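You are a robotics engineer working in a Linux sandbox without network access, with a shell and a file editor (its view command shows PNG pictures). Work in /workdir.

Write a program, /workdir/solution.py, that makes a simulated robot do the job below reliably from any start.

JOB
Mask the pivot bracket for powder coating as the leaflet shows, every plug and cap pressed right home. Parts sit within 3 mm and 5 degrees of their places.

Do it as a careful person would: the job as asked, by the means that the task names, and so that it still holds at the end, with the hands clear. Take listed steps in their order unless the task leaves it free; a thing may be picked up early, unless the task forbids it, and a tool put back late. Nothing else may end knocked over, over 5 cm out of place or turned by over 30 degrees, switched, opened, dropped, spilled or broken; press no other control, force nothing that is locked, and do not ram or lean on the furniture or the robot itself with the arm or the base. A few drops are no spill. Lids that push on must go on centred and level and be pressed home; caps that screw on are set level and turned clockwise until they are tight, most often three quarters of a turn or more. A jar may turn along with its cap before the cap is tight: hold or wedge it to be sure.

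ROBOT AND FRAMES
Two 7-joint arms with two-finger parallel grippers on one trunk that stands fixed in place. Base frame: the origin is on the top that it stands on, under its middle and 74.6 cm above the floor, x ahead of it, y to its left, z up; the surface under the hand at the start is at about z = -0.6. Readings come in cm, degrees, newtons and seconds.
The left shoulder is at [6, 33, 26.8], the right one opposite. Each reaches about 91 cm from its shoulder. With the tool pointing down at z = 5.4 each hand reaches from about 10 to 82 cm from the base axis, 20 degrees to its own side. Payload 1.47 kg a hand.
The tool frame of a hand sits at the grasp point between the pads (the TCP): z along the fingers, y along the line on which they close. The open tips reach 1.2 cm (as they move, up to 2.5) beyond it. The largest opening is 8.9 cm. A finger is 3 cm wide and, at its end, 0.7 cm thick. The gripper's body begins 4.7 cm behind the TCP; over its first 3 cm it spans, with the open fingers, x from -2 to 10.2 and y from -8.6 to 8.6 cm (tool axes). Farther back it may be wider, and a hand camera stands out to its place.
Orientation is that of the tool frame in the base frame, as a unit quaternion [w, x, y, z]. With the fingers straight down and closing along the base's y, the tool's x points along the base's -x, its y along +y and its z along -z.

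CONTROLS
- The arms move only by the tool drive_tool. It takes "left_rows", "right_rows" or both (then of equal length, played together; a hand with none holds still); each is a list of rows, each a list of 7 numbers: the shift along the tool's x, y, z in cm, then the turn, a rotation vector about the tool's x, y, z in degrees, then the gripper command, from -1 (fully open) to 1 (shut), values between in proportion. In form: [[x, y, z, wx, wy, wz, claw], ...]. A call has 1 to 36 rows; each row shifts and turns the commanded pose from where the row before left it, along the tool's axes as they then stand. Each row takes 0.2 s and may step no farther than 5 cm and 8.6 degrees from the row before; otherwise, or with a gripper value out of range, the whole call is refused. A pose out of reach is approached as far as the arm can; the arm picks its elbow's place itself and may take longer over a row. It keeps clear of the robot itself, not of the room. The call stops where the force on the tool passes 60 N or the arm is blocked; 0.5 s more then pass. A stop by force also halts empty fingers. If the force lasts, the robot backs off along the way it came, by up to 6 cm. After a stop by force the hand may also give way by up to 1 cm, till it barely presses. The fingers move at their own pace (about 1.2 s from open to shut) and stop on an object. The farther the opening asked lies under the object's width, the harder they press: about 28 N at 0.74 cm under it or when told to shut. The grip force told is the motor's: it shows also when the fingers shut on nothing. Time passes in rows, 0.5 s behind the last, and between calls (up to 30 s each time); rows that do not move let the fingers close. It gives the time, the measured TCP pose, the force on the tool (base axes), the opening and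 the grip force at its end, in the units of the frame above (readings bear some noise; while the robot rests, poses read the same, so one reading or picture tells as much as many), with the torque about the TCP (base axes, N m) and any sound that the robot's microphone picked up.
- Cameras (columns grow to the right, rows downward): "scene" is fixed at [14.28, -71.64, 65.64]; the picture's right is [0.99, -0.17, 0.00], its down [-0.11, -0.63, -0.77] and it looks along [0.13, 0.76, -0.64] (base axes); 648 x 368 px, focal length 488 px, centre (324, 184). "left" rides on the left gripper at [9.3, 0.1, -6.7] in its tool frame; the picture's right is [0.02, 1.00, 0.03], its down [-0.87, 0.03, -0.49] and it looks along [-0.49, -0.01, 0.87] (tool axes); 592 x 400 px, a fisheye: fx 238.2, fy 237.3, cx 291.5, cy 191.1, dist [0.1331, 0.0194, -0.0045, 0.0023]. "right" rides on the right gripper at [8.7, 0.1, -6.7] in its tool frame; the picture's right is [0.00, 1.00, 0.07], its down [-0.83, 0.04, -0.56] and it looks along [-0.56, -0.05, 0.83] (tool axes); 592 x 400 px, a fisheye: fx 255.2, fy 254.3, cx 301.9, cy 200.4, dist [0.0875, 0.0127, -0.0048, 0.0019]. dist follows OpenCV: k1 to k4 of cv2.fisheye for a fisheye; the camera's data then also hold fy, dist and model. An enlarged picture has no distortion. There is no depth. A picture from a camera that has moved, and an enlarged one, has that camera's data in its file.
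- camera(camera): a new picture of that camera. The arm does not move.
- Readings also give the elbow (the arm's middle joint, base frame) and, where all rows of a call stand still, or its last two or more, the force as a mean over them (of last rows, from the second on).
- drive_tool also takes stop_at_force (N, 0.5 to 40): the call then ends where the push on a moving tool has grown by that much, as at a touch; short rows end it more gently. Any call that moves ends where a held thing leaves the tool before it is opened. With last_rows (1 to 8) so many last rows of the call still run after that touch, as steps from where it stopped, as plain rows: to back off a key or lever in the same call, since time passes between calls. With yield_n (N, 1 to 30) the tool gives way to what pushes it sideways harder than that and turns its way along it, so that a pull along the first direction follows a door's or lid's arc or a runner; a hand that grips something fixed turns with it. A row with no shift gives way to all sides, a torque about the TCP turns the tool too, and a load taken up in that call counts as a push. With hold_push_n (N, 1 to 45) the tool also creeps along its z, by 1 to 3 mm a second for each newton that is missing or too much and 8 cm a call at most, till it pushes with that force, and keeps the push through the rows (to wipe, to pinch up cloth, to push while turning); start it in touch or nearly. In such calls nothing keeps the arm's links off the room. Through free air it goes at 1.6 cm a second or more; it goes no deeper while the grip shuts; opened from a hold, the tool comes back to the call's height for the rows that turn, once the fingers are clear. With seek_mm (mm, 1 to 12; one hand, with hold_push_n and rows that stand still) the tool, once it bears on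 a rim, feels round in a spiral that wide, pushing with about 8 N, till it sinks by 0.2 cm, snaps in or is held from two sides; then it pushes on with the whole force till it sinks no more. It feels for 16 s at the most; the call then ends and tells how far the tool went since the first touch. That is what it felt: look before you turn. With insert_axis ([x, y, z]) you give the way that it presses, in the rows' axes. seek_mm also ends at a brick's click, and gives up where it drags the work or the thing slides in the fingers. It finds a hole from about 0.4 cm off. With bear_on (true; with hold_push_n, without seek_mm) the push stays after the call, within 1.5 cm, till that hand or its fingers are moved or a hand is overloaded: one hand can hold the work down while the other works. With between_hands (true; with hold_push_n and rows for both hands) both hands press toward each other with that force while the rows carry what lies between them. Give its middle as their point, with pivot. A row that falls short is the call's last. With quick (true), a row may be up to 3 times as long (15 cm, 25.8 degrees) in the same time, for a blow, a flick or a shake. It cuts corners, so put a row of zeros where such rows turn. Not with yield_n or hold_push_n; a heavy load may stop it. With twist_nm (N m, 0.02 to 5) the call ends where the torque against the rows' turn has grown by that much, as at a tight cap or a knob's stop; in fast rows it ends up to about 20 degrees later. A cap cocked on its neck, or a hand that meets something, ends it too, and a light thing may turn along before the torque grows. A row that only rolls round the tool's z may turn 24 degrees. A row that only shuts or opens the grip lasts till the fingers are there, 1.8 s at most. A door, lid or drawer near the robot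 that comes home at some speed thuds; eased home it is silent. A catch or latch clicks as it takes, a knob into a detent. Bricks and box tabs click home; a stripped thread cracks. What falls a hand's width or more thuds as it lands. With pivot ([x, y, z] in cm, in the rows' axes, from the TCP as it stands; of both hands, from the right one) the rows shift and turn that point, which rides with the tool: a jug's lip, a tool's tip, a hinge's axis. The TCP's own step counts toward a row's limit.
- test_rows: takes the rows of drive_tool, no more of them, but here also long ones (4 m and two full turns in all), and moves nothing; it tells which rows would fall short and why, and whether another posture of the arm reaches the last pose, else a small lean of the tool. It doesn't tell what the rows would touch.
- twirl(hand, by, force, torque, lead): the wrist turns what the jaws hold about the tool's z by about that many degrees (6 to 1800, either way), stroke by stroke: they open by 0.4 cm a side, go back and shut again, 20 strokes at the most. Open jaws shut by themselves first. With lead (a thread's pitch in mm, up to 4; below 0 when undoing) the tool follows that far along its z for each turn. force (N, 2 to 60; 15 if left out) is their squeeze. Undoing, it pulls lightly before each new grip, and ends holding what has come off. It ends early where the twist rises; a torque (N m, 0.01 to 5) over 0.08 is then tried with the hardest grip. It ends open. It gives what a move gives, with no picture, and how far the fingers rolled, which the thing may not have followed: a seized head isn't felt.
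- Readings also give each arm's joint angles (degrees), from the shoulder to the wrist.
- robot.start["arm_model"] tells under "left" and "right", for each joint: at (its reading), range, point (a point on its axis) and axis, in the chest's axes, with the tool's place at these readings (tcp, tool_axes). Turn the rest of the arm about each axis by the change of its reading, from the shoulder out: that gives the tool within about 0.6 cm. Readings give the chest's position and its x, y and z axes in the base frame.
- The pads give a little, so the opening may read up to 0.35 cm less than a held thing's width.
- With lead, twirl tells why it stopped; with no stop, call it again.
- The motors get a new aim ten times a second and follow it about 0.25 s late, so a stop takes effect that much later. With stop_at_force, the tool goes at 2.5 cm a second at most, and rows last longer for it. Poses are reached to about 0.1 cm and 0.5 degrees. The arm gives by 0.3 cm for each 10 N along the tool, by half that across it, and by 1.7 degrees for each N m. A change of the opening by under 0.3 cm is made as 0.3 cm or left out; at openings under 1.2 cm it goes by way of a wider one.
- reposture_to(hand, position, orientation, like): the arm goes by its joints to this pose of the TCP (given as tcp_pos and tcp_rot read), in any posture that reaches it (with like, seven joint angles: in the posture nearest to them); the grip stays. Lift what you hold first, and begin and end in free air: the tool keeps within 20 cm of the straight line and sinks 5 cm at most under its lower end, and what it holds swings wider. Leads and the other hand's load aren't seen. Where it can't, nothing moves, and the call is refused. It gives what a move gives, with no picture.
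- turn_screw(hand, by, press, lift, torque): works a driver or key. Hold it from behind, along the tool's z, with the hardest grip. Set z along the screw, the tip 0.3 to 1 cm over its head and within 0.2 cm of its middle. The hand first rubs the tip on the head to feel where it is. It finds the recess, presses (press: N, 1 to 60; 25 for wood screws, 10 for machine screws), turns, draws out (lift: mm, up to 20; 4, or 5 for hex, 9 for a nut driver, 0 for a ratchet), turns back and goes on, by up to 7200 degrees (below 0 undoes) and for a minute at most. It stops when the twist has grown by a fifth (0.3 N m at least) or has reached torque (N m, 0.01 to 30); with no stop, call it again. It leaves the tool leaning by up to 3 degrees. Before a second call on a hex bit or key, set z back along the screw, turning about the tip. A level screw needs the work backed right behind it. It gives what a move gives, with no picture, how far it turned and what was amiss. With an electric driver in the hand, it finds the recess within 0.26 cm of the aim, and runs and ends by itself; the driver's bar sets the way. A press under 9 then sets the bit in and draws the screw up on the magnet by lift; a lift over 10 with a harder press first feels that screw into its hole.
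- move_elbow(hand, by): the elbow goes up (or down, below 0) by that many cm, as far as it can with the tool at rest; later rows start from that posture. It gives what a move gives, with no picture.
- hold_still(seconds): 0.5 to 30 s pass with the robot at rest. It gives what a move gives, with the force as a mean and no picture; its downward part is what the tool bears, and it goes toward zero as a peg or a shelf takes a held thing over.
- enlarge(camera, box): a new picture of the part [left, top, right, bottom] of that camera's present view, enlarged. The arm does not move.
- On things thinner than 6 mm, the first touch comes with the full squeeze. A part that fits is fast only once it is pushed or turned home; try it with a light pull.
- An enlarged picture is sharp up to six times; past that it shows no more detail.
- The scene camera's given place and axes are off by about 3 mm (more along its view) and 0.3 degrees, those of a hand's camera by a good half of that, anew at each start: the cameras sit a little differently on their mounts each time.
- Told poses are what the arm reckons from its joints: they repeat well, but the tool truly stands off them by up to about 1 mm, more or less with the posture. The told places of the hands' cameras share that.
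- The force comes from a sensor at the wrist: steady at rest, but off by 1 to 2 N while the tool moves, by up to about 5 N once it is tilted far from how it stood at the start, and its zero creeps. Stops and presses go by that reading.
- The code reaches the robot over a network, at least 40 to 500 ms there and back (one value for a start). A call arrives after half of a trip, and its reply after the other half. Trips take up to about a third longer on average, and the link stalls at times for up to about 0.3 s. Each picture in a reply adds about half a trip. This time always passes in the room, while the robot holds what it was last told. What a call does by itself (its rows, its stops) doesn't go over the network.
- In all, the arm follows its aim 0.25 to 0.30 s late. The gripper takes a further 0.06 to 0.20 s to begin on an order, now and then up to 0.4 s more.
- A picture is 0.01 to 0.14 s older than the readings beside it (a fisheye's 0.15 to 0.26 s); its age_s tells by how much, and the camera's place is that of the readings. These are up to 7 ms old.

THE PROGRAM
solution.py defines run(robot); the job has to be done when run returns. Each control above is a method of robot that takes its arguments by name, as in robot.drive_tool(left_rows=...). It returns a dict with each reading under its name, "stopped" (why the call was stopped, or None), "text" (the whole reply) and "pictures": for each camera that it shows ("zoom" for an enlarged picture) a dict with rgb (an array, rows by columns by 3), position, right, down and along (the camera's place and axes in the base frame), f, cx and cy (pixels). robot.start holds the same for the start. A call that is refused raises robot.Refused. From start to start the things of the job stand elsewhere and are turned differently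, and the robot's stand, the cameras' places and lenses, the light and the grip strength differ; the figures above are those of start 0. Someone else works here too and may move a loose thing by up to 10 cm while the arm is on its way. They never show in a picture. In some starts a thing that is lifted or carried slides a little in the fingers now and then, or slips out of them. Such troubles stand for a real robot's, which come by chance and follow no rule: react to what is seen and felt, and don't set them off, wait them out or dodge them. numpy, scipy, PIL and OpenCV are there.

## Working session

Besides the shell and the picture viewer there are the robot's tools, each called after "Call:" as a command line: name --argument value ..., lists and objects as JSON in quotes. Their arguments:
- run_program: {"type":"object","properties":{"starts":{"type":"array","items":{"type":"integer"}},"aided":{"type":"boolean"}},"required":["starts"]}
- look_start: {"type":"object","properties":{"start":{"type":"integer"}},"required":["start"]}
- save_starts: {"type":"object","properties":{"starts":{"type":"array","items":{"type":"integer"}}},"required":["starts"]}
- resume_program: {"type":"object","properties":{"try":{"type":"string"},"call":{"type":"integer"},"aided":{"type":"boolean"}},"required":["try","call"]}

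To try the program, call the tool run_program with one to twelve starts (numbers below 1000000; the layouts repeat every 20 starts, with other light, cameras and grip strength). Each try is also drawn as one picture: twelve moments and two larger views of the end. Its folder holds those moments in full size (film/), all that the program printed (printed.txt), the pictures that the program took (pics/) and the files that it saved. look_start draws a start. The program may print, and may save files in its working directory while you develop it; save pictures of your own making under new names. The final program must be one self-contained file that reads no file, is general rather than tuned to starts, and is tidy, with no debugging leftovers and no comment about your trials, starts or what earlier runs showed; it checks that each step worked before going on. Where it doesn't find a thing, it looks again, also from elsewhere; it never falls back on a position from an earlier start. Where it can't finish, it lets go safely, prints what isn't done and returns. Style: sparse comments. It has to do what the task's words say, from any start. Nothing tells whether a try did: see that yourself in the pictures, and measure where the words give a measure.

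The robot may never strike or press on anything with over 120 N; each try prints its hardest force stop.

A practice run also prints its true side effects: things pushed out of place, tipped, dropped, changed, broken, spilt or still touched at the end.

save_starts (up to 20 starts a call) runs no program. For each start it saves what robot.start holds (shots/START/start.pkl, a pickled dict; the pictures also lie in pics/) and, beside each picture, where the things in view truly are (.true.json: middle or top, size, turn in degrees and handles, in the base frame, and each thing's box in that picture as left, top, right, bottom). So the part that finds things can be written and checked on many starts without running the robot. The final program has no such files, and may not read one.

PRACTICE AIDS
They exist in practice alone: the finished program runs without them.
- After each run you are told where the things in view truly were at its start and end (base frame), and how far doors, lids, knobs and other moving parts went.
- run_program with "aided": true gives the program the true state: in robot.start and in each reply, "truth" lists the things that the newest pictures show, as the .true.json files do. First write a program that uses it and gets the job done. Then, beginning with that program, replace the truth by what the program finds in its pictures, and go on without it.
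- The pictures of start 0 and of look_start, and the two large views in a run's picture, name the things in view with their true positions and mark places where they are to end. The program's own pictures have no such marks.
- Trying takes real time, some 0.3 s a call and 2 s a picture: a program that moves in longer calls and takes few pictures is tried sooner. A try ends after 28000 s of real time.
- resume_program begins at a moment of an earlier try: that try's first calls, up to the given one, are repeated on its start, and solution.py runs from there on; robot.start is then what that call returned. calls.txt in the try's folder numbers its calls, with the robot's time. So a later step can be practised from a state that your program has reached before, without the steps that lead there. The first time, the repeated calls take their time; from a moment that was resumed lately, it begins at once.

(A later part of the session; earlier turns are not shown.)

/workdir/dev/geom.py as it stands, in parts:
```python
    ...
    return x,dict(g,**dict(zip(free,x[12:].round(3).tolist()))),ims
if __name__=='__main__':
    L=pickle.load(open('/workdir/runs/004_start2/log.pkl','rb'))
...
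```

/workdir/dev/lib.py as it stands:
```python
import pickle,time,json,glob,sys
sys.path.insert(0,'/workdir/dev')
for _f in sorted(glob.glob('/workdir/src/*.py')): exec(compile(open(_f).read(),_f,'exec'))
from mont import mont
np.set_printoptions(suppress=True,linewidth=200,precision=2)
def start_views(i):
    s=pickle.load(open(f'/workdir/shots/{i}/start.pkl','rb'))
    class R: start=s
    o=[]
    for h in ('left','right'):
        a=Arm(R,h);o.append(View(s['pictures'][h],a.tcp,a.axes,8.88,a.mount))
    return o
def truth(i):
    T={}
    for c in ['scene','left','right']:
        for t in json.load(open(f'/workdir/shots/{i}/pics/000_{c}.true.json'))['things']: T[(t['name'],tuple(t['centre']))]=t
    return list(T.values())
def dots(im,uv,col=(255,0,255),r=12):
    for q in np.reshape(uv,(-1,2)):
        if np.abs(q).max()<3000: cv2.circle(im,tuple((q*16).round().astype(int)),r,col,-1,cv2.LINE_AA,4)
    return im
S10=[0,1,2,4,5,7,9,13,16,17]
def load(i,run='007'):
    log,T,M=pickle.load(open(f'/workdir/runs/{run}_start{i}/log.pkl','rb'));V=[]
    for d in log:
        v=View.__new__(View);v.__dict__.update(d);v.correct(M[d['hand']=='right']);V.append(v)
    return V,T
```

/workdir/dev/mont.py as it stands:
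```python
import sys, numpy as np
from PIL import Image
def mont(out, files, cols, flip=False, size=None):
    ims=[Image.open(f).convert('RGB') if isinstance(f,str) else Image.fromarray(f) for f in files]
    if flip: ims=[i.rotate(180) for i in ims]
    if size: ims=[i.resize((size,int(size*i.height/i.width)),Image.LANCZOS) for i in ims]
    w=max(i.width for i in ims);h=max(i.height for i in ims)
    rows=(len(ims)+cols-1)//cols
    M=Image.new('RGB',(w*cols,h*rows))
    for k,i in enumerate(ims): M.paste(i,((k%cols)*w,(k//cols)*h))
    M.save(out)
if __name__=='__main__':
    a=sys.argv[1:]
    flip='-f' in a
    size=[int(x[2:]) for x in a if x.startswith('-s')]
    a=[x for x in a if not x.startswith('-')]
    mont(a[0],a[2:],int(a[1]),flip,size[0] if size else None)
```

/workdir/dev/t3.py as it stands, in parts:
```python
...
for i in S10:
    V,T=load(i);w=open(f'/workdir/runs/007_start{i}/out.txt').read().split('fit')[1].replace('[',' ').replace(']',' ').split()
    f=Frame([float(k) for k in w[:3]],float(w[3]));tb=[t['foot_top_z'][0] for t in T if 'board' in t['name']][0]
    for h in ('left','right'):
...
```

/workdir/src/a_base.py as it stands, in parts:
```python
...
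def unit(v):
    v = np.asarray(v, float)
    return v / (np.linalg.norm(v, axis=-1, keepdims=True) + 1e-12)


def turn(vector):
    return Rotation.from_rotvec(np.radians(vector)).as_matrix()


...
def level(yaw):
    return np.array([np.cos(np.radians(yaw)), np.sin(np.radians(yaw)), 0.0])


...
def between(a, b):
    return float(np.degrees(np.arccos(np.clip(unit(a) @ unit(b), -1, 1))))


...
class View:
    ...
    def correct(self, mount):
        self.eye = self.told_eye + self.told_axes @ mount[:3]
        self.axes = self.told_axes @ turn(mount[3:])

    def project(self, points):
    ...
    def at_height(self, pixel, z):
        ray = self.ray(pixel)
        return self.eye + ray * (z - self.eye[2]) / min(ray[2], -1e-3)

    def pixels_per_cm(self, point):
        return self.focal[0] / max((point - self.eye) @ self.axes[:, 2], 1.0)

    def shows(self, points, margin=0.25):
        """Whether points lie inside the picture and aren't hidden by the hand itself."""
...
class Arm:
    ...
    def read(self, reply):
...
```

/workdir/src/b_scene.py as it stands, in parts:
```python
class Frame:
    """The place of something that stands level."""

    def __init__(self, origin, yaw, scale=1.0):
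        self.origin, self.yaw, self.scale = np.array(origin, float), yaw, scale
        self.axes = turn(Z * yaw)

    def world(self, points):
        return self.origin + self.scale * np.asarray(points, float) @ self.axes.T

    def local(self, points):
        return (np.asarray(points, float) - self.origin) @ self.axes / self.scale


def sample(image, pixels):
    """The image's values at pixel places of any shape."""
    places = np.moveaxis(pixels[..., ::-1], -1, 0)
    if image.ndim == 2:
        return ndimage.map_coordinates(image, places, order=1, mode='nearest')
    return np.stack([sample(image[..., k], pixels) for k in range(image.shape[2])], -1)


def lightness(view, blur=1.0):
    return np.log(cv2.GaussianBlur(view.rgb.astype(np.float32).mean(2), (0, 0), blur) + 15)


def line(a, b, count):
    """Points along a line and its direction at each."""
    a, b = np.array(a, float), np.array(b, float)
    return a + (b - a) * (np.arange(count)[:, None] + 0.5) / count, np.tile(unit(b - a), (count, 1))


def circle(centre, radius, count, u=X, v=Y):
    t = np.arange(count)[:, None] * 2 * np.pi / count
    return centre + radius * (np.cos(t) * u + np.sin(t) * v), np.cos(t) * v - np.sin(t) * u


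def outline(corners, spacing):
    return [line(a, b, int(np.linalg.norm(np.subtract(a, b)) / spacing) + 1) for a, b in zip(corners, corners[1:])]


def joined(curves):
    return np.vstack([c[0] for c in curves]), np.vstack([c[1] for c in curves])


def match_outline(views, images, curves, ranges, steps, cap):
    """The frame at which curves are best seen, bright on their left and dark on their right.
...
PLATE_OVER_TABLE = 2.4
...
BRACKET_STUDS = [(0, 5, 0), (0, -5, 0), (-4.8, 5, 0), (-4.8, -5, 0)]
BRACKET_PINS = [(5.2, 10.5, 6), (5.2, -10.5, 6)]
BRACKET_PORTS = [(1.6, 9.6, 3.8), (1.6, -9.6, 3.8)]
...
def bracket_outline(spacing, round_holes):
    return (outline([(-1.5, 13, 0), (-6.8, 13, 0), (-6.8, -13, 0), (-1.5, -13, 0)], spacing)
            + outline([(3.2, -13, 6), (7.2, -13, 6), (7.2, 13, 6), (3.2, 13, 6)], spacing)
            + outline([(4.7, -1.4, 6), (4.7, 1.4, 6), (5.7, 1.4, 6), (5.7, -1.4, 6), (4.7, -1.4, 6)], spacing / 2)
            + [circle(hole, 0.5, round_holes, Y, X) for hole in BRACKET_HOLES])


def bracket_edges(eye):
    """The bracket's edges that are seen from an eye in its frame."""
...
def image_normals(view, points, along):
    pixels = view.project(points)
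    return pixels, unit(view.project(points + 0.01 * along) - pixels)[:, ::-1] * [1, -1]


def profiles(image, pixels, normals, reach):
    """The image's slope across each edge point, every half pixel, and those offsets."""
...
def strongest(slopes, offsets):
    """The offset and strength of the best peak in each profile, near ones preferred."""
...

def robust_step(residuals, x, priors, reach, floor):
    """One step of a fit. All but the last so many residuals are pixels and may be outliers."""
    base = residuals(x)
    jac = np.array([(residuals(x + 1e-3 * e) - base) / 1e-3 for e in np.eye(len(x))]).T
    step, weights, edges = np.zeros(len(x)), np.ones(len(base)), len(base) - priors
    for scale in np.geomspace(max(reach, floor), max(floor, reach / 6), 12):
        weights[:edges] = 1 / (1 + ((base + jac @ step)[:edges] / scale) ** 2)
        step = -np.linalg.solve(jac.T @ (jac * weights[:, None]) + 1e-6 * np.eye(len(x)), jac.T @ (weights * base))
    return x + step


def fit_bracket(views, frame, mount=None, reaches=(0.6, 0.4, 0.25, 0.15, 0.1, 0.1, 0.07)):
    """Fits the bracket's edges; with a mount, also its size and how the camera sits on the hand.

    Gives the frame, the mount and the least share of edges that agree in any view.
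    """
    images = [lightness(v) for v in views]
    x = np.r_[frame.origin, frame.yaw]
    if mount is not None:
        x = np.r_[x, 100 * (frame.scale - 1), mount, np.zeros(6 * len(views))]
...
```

View /workdir/dev/a.png

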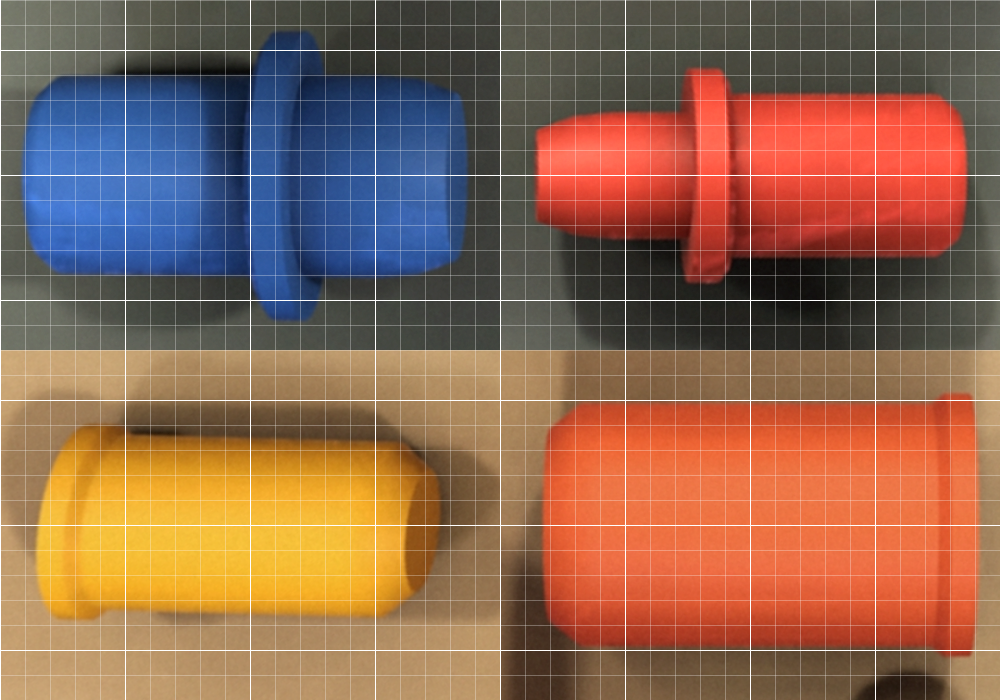

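View /workdir/dev/b.png

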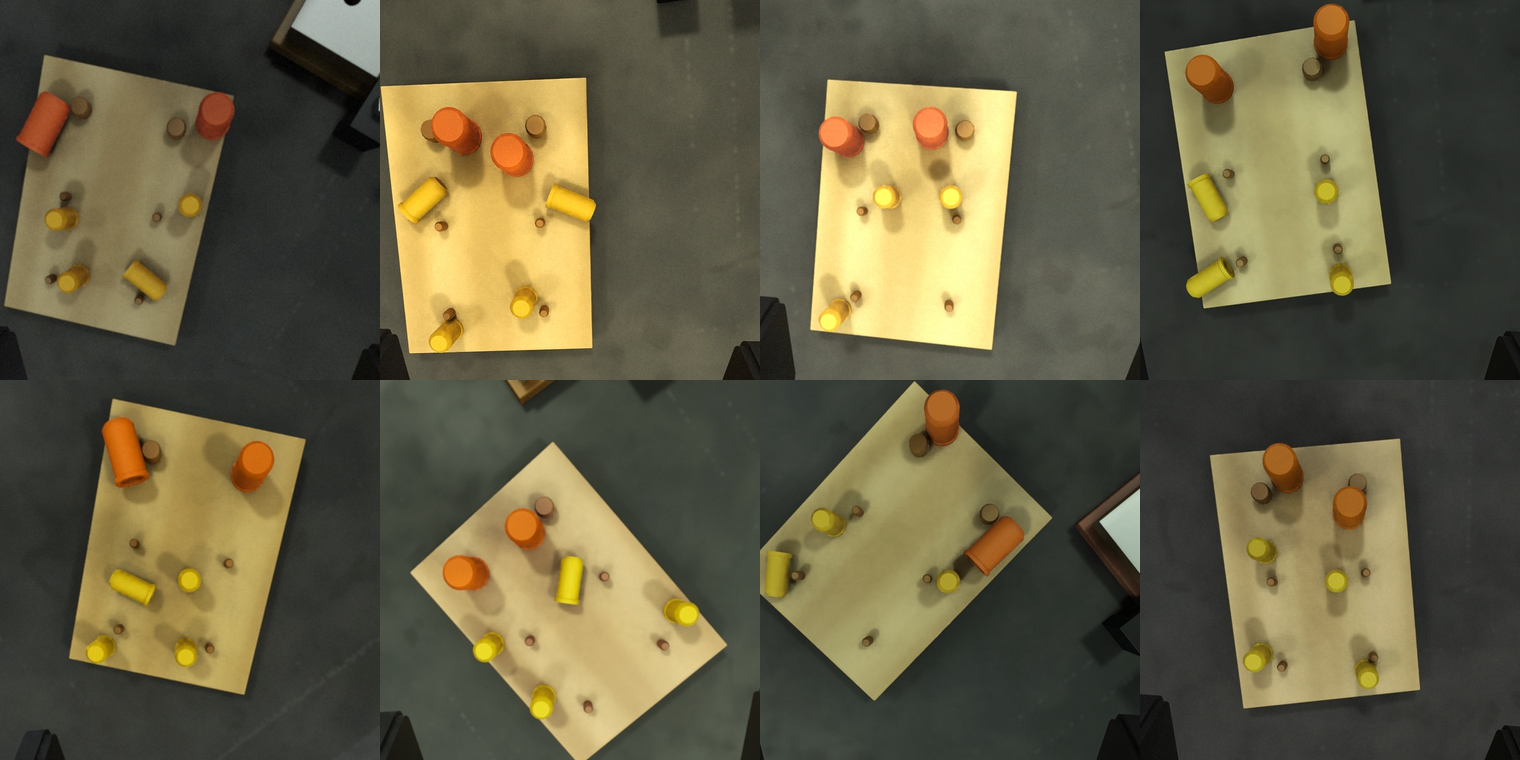

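```bash
cd /workdir/dev && cat > t5.py <<'EOF'
from lib import *
def chroma(rgb):
    L=np.log(cv2.GaussianBlur(rgb.astype(np.float32),(0,0),1.0)+8);return np.stack([L[...,0]-L[...,1],L[...,1]-L[...,2]],-1)
def q(a): return '%5.2f..%5.2f|%5.2f..%5.2f'%(*np.percentile(a[:,0],[3,97]),*np.percentile(a[:,1],[3,97]))
ims=[]
for i in S10:
    V,T=load(i);D={}
    for v in V:
        if v.tag!='wide': continue
        c=chroma(v.rgb);g=v.rgb.mean(2)
        mat=np.median(c[(np.abs(c).max(2)<.25)&(g>25)],0);c=c-mat
        t=v.t;ctr=np.array(t['centre'])+(Z*1 if t['tilt']==0 else 0)
        P=ctr+np.random.uniform(-.33,.33,(200,3))
        D.setdefault(t['name'][:2]+t['name'][-1],[]).append(sample(c,v.project(P)))
        if 'cap' in t['name']:
            b=[k for k in T if k['name']=='peg board']
            if b:
                f=Frame(b[0]['centre'],b[0]['yaw']);P=f.world(np.random.uniform(-1,1,(3000,3))*[7.8,5.6,0]+[0,0,.4]);P=P[v.shows(P)]
                P=P[[min(np.linalg.norm((p-k['centre'])[:2]) for k in T)>2.4 for p in P]]
                if len(P)>100: D.setdefault('wood',[]).append(sample(c,v.project(P)))
            if 'm' not in D and i in (0,1,4,9): ims.append(np.dstack([np.clip(c[...,1]*170,0,255).astype(np.uint8)]*3))
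            D['m']=[mat[None]]
    print(i,' '.join(f'{k} {q(np.vstack(D[k]))}' for k in ('wood','thp','wip','smg') if k in D),*[np.median(np.vstack(D[k]),0) for k in ('meg','lag','m')])
mont('a.png',ims,4,size=380)
EOF
python3 t5.py
```

```text
0 wood  0.10.. 0.18| 0.24.. 0.33 thp  0.24.. 0.32| 1.03.. 1.30 wip  0.68.. 0.74| 0.46.. 0.53 smg  1.11.. 1.39|-0.04.. 0.05 [-0.7  -0.59] [-0.99  0.72] [-0.04  0.03]
1 wood  0.07.. 0.19| 0.31.. 0.46 thp  0.09.. 0.21| 1.10.. 1.38 wip  0.53.. 0.55| 0.73.. 0.78 smg  1.30.. 1.38| 0.74.. 0.92 [-0.64 -0.69] [-1.3   0.64] [0.03 0.2 ]
2 wood  0.16.. 0.29| 0.15.. 0.24 thp  0.19.. 0.32| 0.97.. 1.17 wip  0.60.. 0.70| 0.32.. 0.38 smg  0.94.. 1.09| 0.08.. 0.12 [-0.41 -0.56] [-0.72  0.44] [0.01 0.12]
4 wood  0.01.. 0.15| 0.25.. 0.37 thp  0.01.. 0.22| 0.68.. 0.96 wip  0.40.. 0.41| 0.40.. 0.43 smg  0.73.. 0.99| 0.17.. 0.31 [-0.39 -0.51] [-0.77  0.43] [-0.01  0.13]
5 wood  0.11.. 0.19| 0.14.. 0.23 thp  0.15.. 0.22| 0.72.. 1.03 wip  0.51.. 0.53| 0.40.. 0.44 smg  1.09.. 1.24| 0.12.. 0.21 [-0.62 -0.65] [-0.96  0.58] [-0.05  0.07]
7 wood  0.08.. 0.12| 0.27.. 0.35 thp  0.12.. 0.14| 1.20.. 1.38 wip  0.54.. 0.55| 0.97.. 0.99 smg  0.88.. 1.22| 0.32.. 0.58 [-0.52 -0.56] [-1.    0.55] [-0.07  0.07]
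9 wood  0.15.. 0.21| 0.42.. 0.54 thp  0.16.. 0.19| 1.71.. 2.30 wip  0.65.. 0.68| 1.35.. 1.54 smg  1.01.. 1.29| 0.41.. 0.74 [-0.51 -0.64] [-0.86  0.48] [-0.04  0.08]
13 wood  0.16.. 0.22| 0.18.. 0.27 thp  0.13.. 0.20| 1.36.. 2.27 wip  0.55.. 0.57| 1.01.. 1.03 smg  0.86.. 1.36| 0.14.. 0.30 [-0.55 -0.58] [-0.69  0.45] [-0.07  0.15]
16 wood  0.11.. 0.17| 0.25.. 0.37 thp  0.17.. 0.24| 0.99.. 1.25 wip  0.58.. 0.66| 0.75.. 0.91 smg  1.22.. 1.28| 0.69.. 0.79 [-0.58 -0.75] [-1.17  0.53] [-0.09  0.09]
17 wood  0.09.. 0.14| 0.26.. 0.36 thp  0.08.. 0.09| 1.11.. 1.22 wip  0.46.. 0.47| 0.97.. 1.02 smg  0.94.. 1.34| 0.35.. 0.74 [-0.56 -0.66] [-1.12  0.6 ] [-0.02  0.04]
```

View /workdir/dev/a.png

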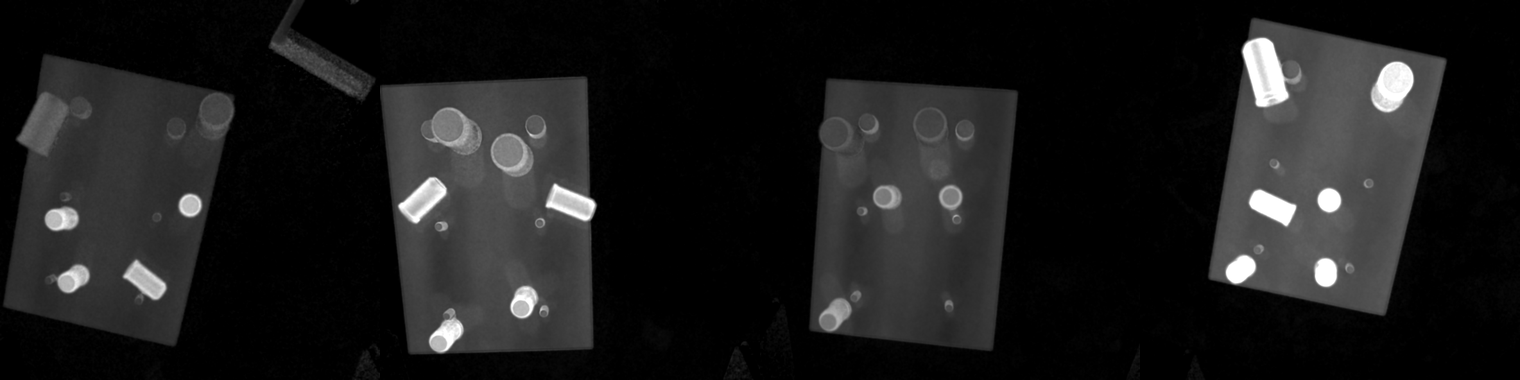

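```bash
cd /workdir && python3 - <<'EOF'
s=open('src/b_scene.py').read()
a=s.index('class Frame');b=s.index('def sample')
s=s[:a]+'''class Frame:
    """The place of something that stands level."""

    def __init__(self, origin, yaw):
        self.origin, self.yaw, self.axes = np.array(origin, float), yaw, turn(Z * yaw)

    def world(self, points):
        return self.origin + np.asarray(points, float) @ self.axes.T

    def local(self, points):
        return (np.asarray(points, float) - self.origin) @ self.axes


'''+s[b:]
s=s.replace('''def lightness(view, blur=1.0):
    return np.log(cv2.GaussianBlur(view.rgb.astype(np.float32).mean(2), (0, 0), blur) + 15)
''','''def grey(view):
    return cv2.GaussianBlur(view.rgb.astype(np.float32).mean(2), (0, 0), 1.0) + 15


def hues(rgb):
    """The logarithms of red over green and of green over blue."""
    return -np.diff(np.log(rgb), axis=-1)
''')
a=s.index('def fit_bracket')
s=s[:a]+'''def fit_bracket(views, place, priors, x, reaches):
    """Fits the bracket's edges. place(x) sets the views up and gives the bracket's frame.

    Gives x and the least share of edges that agree in any view.
    """
    images = [grey(v) for v in views]

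    def misses(x):
        frame = place(x)
        return [((v.project(frame.world(p)) - q) * n).sum(1) for v, (p, q, n, _) in zip(views, found)]

    for reach in reaches:
        frame, found = place(x), []
        for view, image in zip(views, images):
            points, along = bracket_edges(frame.local(view.eye))
            seen = view.shows(frame.world(points))
            pixels, normals = image_normals(view, frame.world(points[seen]), along[seen] @ frame.axes.T)
            span = max(2, reach * view.pixels_per_cm(frame.origin))
            slopes, offsets = profiles(image, pixels, normals, span)
            offset, strength = strongest(np.abs(slopes), offsets)
            weight = np.clip(strength / sample(image, pixels) / 0.04 - 0.2, 0, 1)
            found.append((points[seen], pixels + offset[:, None] * normals, normals, weight))
        x = robust_step(lambda x: np.concatenate([m * f[3] for m, f in zip(misses(x), found)]), priors, x, span, 0.4)
    return x, min(np.sum((np.abs(m) < 1) & (f[3] > 0)) / max(len(m), 60) for m, f in zip(misses(x), found))


def calibrate(views, frame, height=None):
    """The bracket's frame and how the camera sits on the hand, from views at several turns."""
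    spread = np.r_[[0.17] * 6, ([0.04] * 3 + [0.06] * 3) * len(views)]

    def place(x):
        for view, slack in zip(views, x[10:].reshape(-1, 6)):
            view.correct(x[4:10] + slack)
        return Frame(x[:3], x[3])

    def priors(x):
        return np.append(x[4:] / spread, 0 if height is None else (x[2] - height) / 0.02)

    x = np.r_[frame.origin, frame.yaw, 0 * spread]
    x, agree = fit_bracket(views, place, priors, x, (0.6, 0.4, 0.25, 0.15, 0.1, 0.1, 0.07))
    return place(x), x[4:10], agree


def search_bracket(views):
    return match_outline(views, [np.log(grey(v)) for v in views], bracket_outline(1.3, 4),
                         [(20, 52), (-28, 24), (1.5, 2.5), (-50, 50)], [1, 1, 1, 5], 0.4)


def rectangle(half, z, spacing):
    x, y = half
    return outline([(-x, -y, z), (x, -y, z), (x, y, z), (-x, y, z), (-x, -y, z)], spacing)


'''
a=s.index('def robust_step');b=s.index('def fit_bracket')
s=s[:a]+'''def robust_step(misses, priors, x, reach, floor):
    """One step of a fit to misses in pixels, of which some are outliers."""
    def residuals(x):
        return np.r_[misses(x), priors(x)]

    base = residuals(x)
    jac = np.array([(residuals(x + 1e-3 * e) - base) / 1e-3 for e in np.eye(len(x))]).T
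    step, weights, edges = np.zeros(len(x)), np.ones(len(base)), len(base) - len(priors(x))
    for scale in np.geomspace(max(reach, floor), max(floor, reach / 6), 12):
        weights[:edges] = 1 / (1 + ((base + jac @ step)[:edges] / scale) ** 2)
        step = -np.linalg.solve(jac.T @ (jac * weights[:, None]) + 1e-6 * np.eye(len(x)), jac.T @ (weights * base))
    return x + step


'''+s[b:]
open('src/b_scene.py','w').write(s)
EOF
cat > src/c_parts.py <<'EOF'
class Kind:
    """A kind of plug or cap: its profile as (distance from the middle toward the nose, radius)."""

    def __init__(self, name, profile, held, rests):
        self.name, self.is_plug = name, name.endswith('plug')
        self.half = profile[-1][0] / 2
        self.profile = np.array(profile, float) - [self.half, 0]
        self.radius, self.widest = profile[1][1], self.profile[:, 1].max()
        self.held = held
        self.rests = rests

    def reach(self, axis, direction):
        """How far it stands out from its middle in a direction."""
        along = axis @ direction
        return (self.profile @ [along, np.sqrt(max(0, 1 - along ** 2))]).max()


def plug(name, head, flange, shank, rests):
    return Kind(name, [(0, head - 0.12), (0.15, head), (1.9, head), (1.9, flange), (2.2, flange),
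                       (2.2, shank), (3.0, shank), (3.4, shank - 0.13)], 1.9, rests)


def cap(name, radius, length):
    return Kind(name, [(0, radius - 0.22), (0.25, radius), (length - 0.25, radius),
                       (length - 0.25, radius + 0.08), (length, radius + 0.08)], length - 0.25, [0])


BLUE = plug('medium plug', 0.8, 1.15, 0.8, [11, -20])
GREEN = plug('large plug', 1.0, 1.5, 1.2, [15, -18])
RED = plug('small plug', 0.65, 0.85, 0.5, [6])
YELLOW = cap('thin cap', 0.7, 2.8)
ORANGE = cap('wide cap', 1.0, 3.4)
KINDS = [BLUE, GREEN, RED, YELLOW, ORANGE]
SHANK = 1.2


def across(axis):
    u = unit(np.cross(axis, Z if abs(axis[2]) < 0.9 else X))
    return u, np.cross(axis, u)


class Part:
    """A plug or cap with its middle and the direction from its back to its nose."""

    def __init__(self, kind, centre, axis, score=0.0):
        self.kind, self.centre, self.axis, self.score = kind, np.array(centre, float), unit(axis), score

    def at(self, distance):
        """The point on its axis at a distance from its back."""
        return self.centre + (distance - self.kind.half) * self.axis

    def rings(self, count):
        u, v = across(self.axis)
        return [circle(self.centre + s * self.axis, r, count, u, v) for s, r in self.kind.profile]

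    def paint(self, view, canvas, corner, zoom):
        rings = (view.project([ring[0] for ring in self.rings(36)]) - corner) * zoom
        for a, b in zip(rings, rings[1:]):
            cv2.fillConvexPoly(canvas, cv2.convexHull(np.rint(np.r_[a, b] * 16).astype(np.int32)), 1, cv2.LINE_8, 4)
        return canvas

    def stencil(self, view, per_cm):
        """Its silhouette on a small square of its own, with that square's corner and zoom."""
        zoom, half = per_cm / view.pixels_per_cm(self.centre), int(2.9 * per_cm)
        corner = view.project(self.centre) - half / zoom
        return self.paint(view, np.zeros((2 * half + 1,) * 2, np.uint8), corner, zoom), corner, zoom

    def contour(self, view):
        """Its points on the silhouette, their pixels and the outward normals there."""
        curves = self.rings(32)
        side = unit(np.cross(self.axis, view.eye - self.centre))
        front = np.cross(side, self.axis)
        for (s0, r0), (s1, r1) in zip(self.kind.profile, self.kind.profile[1:]):
            lean = r0 / max((view.eye - self.centre) @ front, 1e-6)
            if r0 == r1 and lean < 1:
                for k in (1, -1):
                    foot = self.centre + r0 * (lean * front + k * np.sqrt(1 - lean ** 2) * side)
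                    curves.append(line(foot + s0 * self.axis, foot + s1 * self.axis, int((s1 - s0) / 0.2) + 1))
        points, along = joined(curves)
        pixels, normals = image_normals(view, points, along)
        mask, corner, zoom = self.stencil(view, 110)
        ahead, behind = (sample(mask, (pixels - corner) * zoom + k * normals).astype(int) for k in (1.6, -1.6))
        keep = (ahead != behind) & view.shows(points, 0.08)
        return points[keep], pixels[keep], (normals * (behind - ahead)[:, None])[keep]


class Palette:
    """Tells the parts' colours from the mat, the metal and the wood as one camera sees them."""

    def __init__(self, views):
        pixels = np.vstack([cv2.blur(v.rgb, (5, 5))[::4, ::4].reshape(-1, 3) for v in views]) + 8.0
        tint = hues(pixels[pixels.mean(1) > 35])
        cast = np.median(tint[np.abs(tint).max(1) < 0.3], 0)
        self.gain = np.exp([-cast[0], 0, cast[1]]).astype(np.float32)
        self.wood = np.array([0.15, 0.35])

    def balanced(self, view, blur=1.0):
        return (cv2.GaussianBlur(view.rgb.astype(np.float32), (0, 0), blur) + 8) * self.gain

    def mask(self, tint, kind):
        red, yellow = np.moveaxis(tint, -1, 0)
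        if kind is BLUE:
            return (red < -0.2) & (yellow < -0.22)
        if kind is GREEN:
            return (red < -0.35) & (yellow > 0.15)
        if kind is YELLOW:
            return (yellow - red > self.wood[1] * 1.3 - self.wood[0] + 0.16) & (red < self.wood[0] + 0.22) & (red > -0.15)
        return red > (0.55 if kind is RED else self.wood[0] + 0.24)

    def strength(self, view, kind):
        """An image that is high on this kind and about zero or less on everything round it."""
        r, g, b = np.moveaxis(self.balanced(view, 0.8), -1, 0)
        if kind in (BLUE, GREEN):
            return np.maximum((b if kind is BLUE else g) - r, -5)
        if kind is YELLOW:
            return np.maximum(g - b * np.exp(self.wood[1]), -5)
        return np.maximum(r - g * np.exp(self.wood[0]), -5)


def refine(part, views, images, priors, reaches=(0.3, 0.2, 0.12, 0.08, 0.06)):
    """Fits a part's silhouette; priors(centre, axis) holds it to what is known.

    The part's score tells how much of its outline is met.
    """
    for reach in reaches:
        found, (u, v) = [], across(part.axis)
        for view, image in zip(views, images):
            points, pixels, normals = part.contour(view)
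            if len(points) < 8:
                return Part(part.kind, part.centre, part.axis)
            per_cm = view.pixels_per_cm(part.centre)
            slopes, offsets = profiles(image, pixels, normals, max(2, reach * per_cm))
            offset, strength = strongest(-slopes, offsets)
            weight = np.clip(strength / max(0.5 * np.percentile(strength, 75), 3) - 0.3, 0, 1)
            found.append((view, points - part.centre, pixels + offset[:, None] * normals, normals, weight, min(1, 40 / per_cm)))

        def moved(x):
            return part.centre + x[:3], turn(30 * (x[3] * u + x[4] * v))

        def misses(x):
            centre, rot = moved(x)
            return [((view.project(centre + p @ rot.T) - q) * n).sum(1) * scale for view, p, q, n, _, scale in found]

        x = robust_step(lambda x: np.concatenate([m * f[4] for m, f in zip(misses(x), found)]),
                        lambda x: priors(moved(x)[0], moved(x)[1] @ part.axis), np.zeros(5), reach * 40, 0.6)
        x /= max(1, np.abs(x).max() / 0.6)
        score = min(np.mean((f[4] > 0) / (1 + (m / 1.2) ** 2)) for m, f in zip(misses(x), found))
        part = Part(part.kind, moved(x)[0], moved(x)[1] @ part.axis, score)
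    return part


def at_rest(guess, sink, lean):
    """Priors that hold a part to the height and slope of a guess."""
    def priors(centre, axis):
        slope = (axis - guess.axis)[:2] if abs(guess.axis[2]) > 0.9 else (axis - guess.axis)[2:]
        return np.r_[(centre - guess.centre) / [2, 2, sink], slope / np.radians(lean)]
    return priors


def resting_poses(kind, view, pixel, floors):
    """The ways in which a part seen at a pixel may rest on these heights."""
    axes = [-Z, Z] + [level(yaw) * np.cos(np.radians(rise)) + Z * np.sin(np.radians(rise))
                      for rise in kind.rests for yaw in range(0, 360, 15)]
    for floor, has_holes in floors:
        for axis in axes:
            yield Part(kind, view.at_height(pixel, floor + kind.reach(axis, -Z)), axis)
        if has_holes and kind.is_plug:
            yield Part(kind, view.at_height(pixel, floor + kind.half - SHANK), -Z)


def best_overlaps(guesses, view, mask, pixel):
    """Shifts each guess to where it best covers the mask near a pixel; the best come first."""
    per_cm = view.pixels_per_cm(guesses[0].centre)
    zoom, size, play = 14 / per_cm, 85, 28
    corner = pixel - (size // 2) / zoom
    warp = np.c_[np.eye(2) * zoom, play - corner * zoom]
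    patch = cv2.warpAffine(cv2.blur(mask.astype(np.float32), (int(1 / zoom) | 1,) * 2), warp, (size + 2 * play,) * 2)
    shifted = []
    for guess in guesses:
        inside = guess.paint(view, np.zeros((size, size), np.uint8), corner, zoom)
        ring = cv2.dilate(inside, np.ones((5, 5), np.uint8)) - inside
        weights = (inside / max(inside.sum(), 1) - 0.6 * ring / max(ring.sum(), 1)).astype(np.float32)
        _, score, _, at = cv2.minMaxLoc(cv2.matchTemplate(patch, weights, cv2.TM_CCORR))
        centre = view.at_height(pixel + (np.array(at) - play) / zoom, guess.centre[2])
        shifted.append(Part(guess.kind, centre, guess.axis, score))
    return sorted(shifted, key=lambda p: -p.score)


def distinct(parts, count):
    kept = []
    for part in parts:
        if len(kept) < count and part.score > parts[0].score - 0.15 and not any(
                between(part.axis, k.axis) < 25 and abs(part.centre[2] - k.centre[2]) < 0.3 for k in kept):
            kept.append(part)
    return kept


def find_parts(view, palette, bench, kinds=KINDS):
    """The parts that a view shows. Each has its likely poses in .options, the best first."""
    tint, parts = hues(palette.balanced(view)), []
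    for kind in kinds:
        per_cm = view.pixels_per_cm(view.at_height(np.array(view.rgb.shape[:2]) / 2, bench.table))
        brush = cv2.getStructuringElement(cv2.MORPH_ELLIPSE, (int(0.45 * per_cm) | 1,) * 2)
        mask, image = palette.mask(tint, kind).astype(np.uint8), palette.strength(view, kind)
        for _ in range(14):
            count, labels, stats, middles = cv2.connectedComponentsWithStats(cv2.morphologyEx(mask, cv2.MORPH_OPEN, brush))
            if count < 2:
                break
            k = stats[1:, cv2.CC_STAT_AREA].argmax() + 1
            blob, pixel = labels == k, middles[k]
            spot = view.at_height(pixel, bench.table + 2)
            area = stats[k, cv2.CC_STAT_AREA] / view.pixels_per_cm(spot) ** 2
            redness = np.median(tint[blob][:, 0])
            wrong_red = (kind is RED and redness < 0.65) or (kind is ORANGE and redness > 0.98)
            done = blob.astype(np.uint8)
            if 1.5 * kind.radius ** 2 < area < 30 and not wrong_red and bench.may_hold(view, pixel):
                guesses = list(resting_poses(kind, view, pixel, bench.floors(view, pixel)))
                near = mask * cv2.dilate(done, brush, iterations=2)
                options = [refine(g, [view], [image], at_rest(g, 0.03, 0.5), (0.25, 0.15, 0.08))
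                           for g in distinct(best_overlaps(guesses, view, near, pixel), 6)]
                options.sort(key=lambda p: 0.05 * (p.axis[2] > 0.9) - p.score)
                part = options[0]
                cover = part.paint(view, np.zeros_like(mask), 0, 1)
                if part.score > 0.45 and near[cover > 0].mean() > 0.6:
                    part.options, part.redness, done = options, redness, cover
                    parts.append(part)
            mask[cv2.dilate(done, brush) > 0] = 0
    parts.sort(key=lambda p: -p.score - 0.6 * (p.redness - 0.82) * (p.kind is RED))
    kept = []
    for part in parts:
        if all(np.linalg.norm(view.project(part.centre) - view.project(k.centre)) > 0.9 * view.pixels_per_cm(k.centre) for k in kept):
            kept.append(part)
    return kept


EOF
cat > src/d_bench.py <<'EOF'
BOARD_TOP = 1.8
PLUG_BOARD, PEG_BOARD, TUB = (8.2, 8.2), (8.2, 6.0), (5.4, 5.4)
PEGS = [(x, y, BOARD_TOP) for x in (-5.2, 0, 5.2) for y in (-3, 3)]
PEG_RADII = [0.58, 0.58, 0.3, 0.3, 0.3, 0.3]
TUB_TOP = 9.7
LEAFLET_SLOPE = 1.85
BRACKET_BOXES = [((-7.4, -13.6, -3), (7.8, 13.6, -1.2)), ((-6.8, -13, -3), (7.2, 13, 0)), ((3.2, -13, 0), (7.2, 13, 6)),
                 ((-1.2, 11.8, -3), (1.2, 16.3, 1.4)), ((-1.2, -16.3, -3), (1.2, -11.8, 1.4))]


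def box_distance(points, low, high):
    gap = np.maximum(np.array(low) - points, points - np.array(high))
    return np.linalg.norm(np.maximum(gap, 0), axis=-1) + np.minimum(gap.max(-1), 0)


def rod_distance(points, foot, axis, length, radius):
    along = (points - foot) @ axis
    out = np.sqrt(np.maximum(((points - foot) ** 2).sum(-1) - along ** 2, 0))
    return box_distance(np.stack([along, out], -1), (0, -radius), (length, radius))


class Bench:
    """What stands on the bench."""

    def __init__(self, bracket):
        self.bracket = bracket
        self.table = bracket.origin[2] - PLATE_OVER_TABLE
        self.boards = {}
        self.leaflet = Frame(bracket.world([10, 0, -PLATE_OVER_TABLE]), bracket.yaw)
        self.tub = None
        self.parts = []

    def find_furniture(self, views):
        images, flat = [np.log(grey(v)) for v in views], (self.table, self.table)
        rim = outline([(8, 21, 8 * LEAFLET_SLOPE), (0, 21, 0.1), (0, -21, 0.1), (8, -21, 8 * LEAFLET_SLOPE)], 2)
        x, y, _ = self.leaflet.origin
        frame, score = match_outline(views, images, rim, [(x - 6, x + 18), (y - 27, y + 27), flat, (-48, 48)], [1.5, 1.5, 1, 4], 0.4)
        if score > 0.6:
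            self.leaflet = frame
        frame, score = match_outline(views, images, rectangle(TUB, TUB_TOP, 1.5),
                                     [(20, 75), (36, 66), flat, (-45, 45)], [1, 1, 1, 9], 0.4)
        self.tub = frame if score > 0.6 else None

    def find_board(self, half, views, palettes, ranges):
        """Looks for a board within ranges of x, y and yaw; tells whether it is there."""
        tints = [hues(p.balanced(v)) for v, p in zip(views, palettes)]
        images = [np.clip(t.sum(-1), 0, 0.35) + 0.15 * np.log(grey(v)) for t, v in zip(tints, views)]
        frame, score = match_outline(views, images, rectangle(half, BOARD_TOP, 1.2),
                                     [*ranges[:2], (self.table, self.table), ranges[2]], [1, 1, 1, 6], 0.35)
        rim = frame.world(joined(rectangle(half, BOARD_TOP, 1.2))[0])
        seen = np.any([v.shows(rim) for v in views], 0).mean()
        if seen < 0.55 or score < 0.7 * seen:
            return False
        if half == PEG_BOARD:
            frame = min((frame, Frame(frame.origin, frame.yaw + 180)), key=lambda f: self.light_on_wide_pegs(f, views))
        self.boards[half] = frame
        top = frame.world([(x * half[0], y * half[1], BOARD_TOP) for x in np.linspace(-0.9, 0.9, 12) for y in np.linspace(-0.9, 0.9, 12)])
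        for view, tint, palette in zip(views, tints, palettes):
            if view.shows(top).mean() > 0.5:
                palette.wood = np.median(sample(tint, view.project(top[view.shows(top)])), 0)
        return True

    @staticmethod
    def light_on_wide_pegs(frame, views):
        tops = frame.world(joined([circle(np.add(peg, Z), 0.42, 12) for peg in PEGS[:2]])[0])
        return np.mean(np.concatenate([sample(np.log(grey(v)), v.project(tops[v.shows(tops)])) for v in views] + [[5.0]]))

    def floors(self, view, pixel):
        """The heights on which a part seen at a pixel may rest, and whether they have holes."""
        tops = [(frame, (0, 0), half, BOARD_TOP, half == PLUG_BOARD) for half, frame in self.boards.items()]
        tops += [(self.bracket, (-1.8, 0), (5, 13), 0, True), (self.bracket, (5.2, 0), (2, 13), 6, True),
                 (self.bracket, (0, 0), (1, 1), 1.8, True)]
        floors, bare = [], True
        for frame, middle, half, z, holes in tops:
            outside = (np.abs(frame.local(view.at_height(pixel, frame.origin[2] + z + 1))[:2] - middle) - half).max()
            if outside < 1.2:
                floors.append((frame.origin[2] + z, holes))
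            bare &= outside > -1.2
        return floors + [(self.table, False)] * bool(bare)

    def may_hold(self, view, pixel):
        """Whether a pixel shows the part of the bench that the hands work on, not the leaflet."""
        spot = view.at_height(pixel, self.table + 1)
        sight = spot + np.linspace(0, 1, 60)[:, None] * (view.eye - spot)
        return -8 < spot[0] < 72 and abs(spot[1]) < 64 and self.leaflet_distance(sight).min() > 0

    def leaflet_distance(self, points):
        local = self.leaflet.local(points)
        above = local @ unit([-LEAFLET_SLOPE, 0, 1])
        return np.maximum(box_distance(local, (0, -21, -5), (19.3, 21, 26.5)), above)

    def bracket_distance(self, points):
        local = self.bracket.local(points)
        rods = ([(foot, Z, 2.2, 0.4) for foot in BRACKET_STUDS] + [(foot, Z, 2.8, 0.7) for foot in BRACKET_PINS]
                + [(foot, X, 1.6, 1.5) for foot in BRACKET_PORTS] + [((0, 0, 0), Z, 1.8, 2.0)])
        return np.min([box_distance(local, *box) for box in BRACKET_BOXES] + [rod_distance(local, *rod) for rod in rods], 0)

    def ground_distance(self, points):
        """The distance from the table and the boards."""
        return np.min([points[..., 2] - self.table] + [box_distance(frame.local(points), (-x, -y, -5), (x, y, BOARD_TOP))
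                                                       for (x, y), frame in self.boards.items()], 0)

    def peg_distance(self, points):
        if PEG_BOARD not in self.boards:
            return np.full(points.shape[:-1], 9.0)
        local = self.boards[PEG_BOARD].local(points)
        return np.min([rod_distance(local, peg, Z, 1.0, radius) for peg, radius in zip(PEGS, PEG_RADII)], 0)

    def furniture_distance(self, points):
        distance = self.leaflet_distance(points)
        if self.tub:
            distance = np.minimum(distance, box_distance(self.tub.local(points), (-6, -6, -5), (6, 6, TUB_TOP)))
        return distance


EOF
cat > dev/t6.py <<'EOF'
from lib import *
def setup(i):
    V,T=load(i);w=open(f'/workdir/runs/007_start{i}/out.txt').read().split('fit')[1].replace('[',' ').replace(']',' ').split()
    tb=[t['foot_top_z'][0] for t in T if 'board' in t['name']][0]
    f=Frame([float(w[0]),float(w[1]),tb+2.4],float(w[3]))
    for h in ('left','right'):
        g,m,ag=calibrate([v for v in V if v.tag=='br' and v.hand==h],f,tb+2.4)
        for v in V:
            if v.hand==h: v.correct(m)
    b=Bench(g)
    P={h:Palette([v for v in V if v.tag=='tile' and v.hand==h]) for h in ('left','right')}
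    F=[v for v in V if v.tag=='fish'];b.find_furniture(F)
    for half,yr in ((PLUG_BOARD,(-5,55)),(PEG_BOARD,(-58,0))):
        b.find_board(half,F,[P[v.hand] for v in F],[(8,60),yr,(0,84 if half==PLUG_BOARD else 174)])
    return V,T,b,P
if __name__=='__main__':
  ims=[];out={}
  for i in S10:
    t0=time.time();V,T,b,P=setup(i);out[i]=(V,T,b,P);s=''
    for n,f,per in (('plug board',b.boards.get(PLUG_BOARD),90),('peg board',b.boards.get(PEG_BOARD),360),('leaflet',b.leaflet,90),('offcuts tub',b.tub,90)):
        t=[t for t in T if t['name']==n]
        if t and f: s+=f" {n[:4]} {f.local(t[0]['centre'])[:2]} {(f.yaw-t[0]['yaw']+per/2)%per-per/2:.1f}"
        else: s+=f' {n[:4]} {bool(t)} {f and f.origin[:2].round()}'
    print(i,s,P['left'].wood,P['right'].wood,round(time.time()-t0))
  pickle.dump(out,open('cache.pkl','wb'))
EOF
cd dev; python3 t6.py
```

```text
0  plug True None peg  True None leaf [ 9.66 -0.12] 1.0 offc True None [0.15 0.35] [0.15 0.35] 7
1  plug True None peg  [ 0.02 -0.06] 179.8 leaf [9.47 0.01] 0.5 offc True None [0.15 0.35] [0.01 0.39] 6
2  plug True None peg  True None leaf [ 9.52 -0.09] -0.2 offc True None [0.15 0.35] [0.15 0.35] 6
4  plug True None peg  True None leaf [ 9.49 -0.12] -0.5 offc [0.6  0.08] 0.4 [0.15 0.35] [0.15 0.35] 6
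5  plug True None peg  True None leaf [ 9.49 -0.13] 0.5 offc True None [0.15 0.35] [0.15 0.35] 6
7  plug True None peg  True None leaf [9.5  0.18] -0.5 offc True None [0.15 0.35] [0.15 0.35] 7
9  plug True None peg  True None leaf [9.7  0.03] -0.5 offc [-0.21 -0.3 ] -0.5 [0.15 0.35] [0.15 0.35] 7
13  plug True None peg  True None leaf [ 9.51 -0.07] -0.8 offc [-0.3  0.4] 0.4 [0.15 0.35] [0.15 0.35] 7
16  plug True None peg  True None leaf [9.39 0.08] -0.2 offc True None [0.15 0.35] [0.15 0.35] 7
17  plug True None peg  True None leaf [9.77 0.14] 0.0 offc True None [0.15 0.35] [0.15 0.35] 7
```

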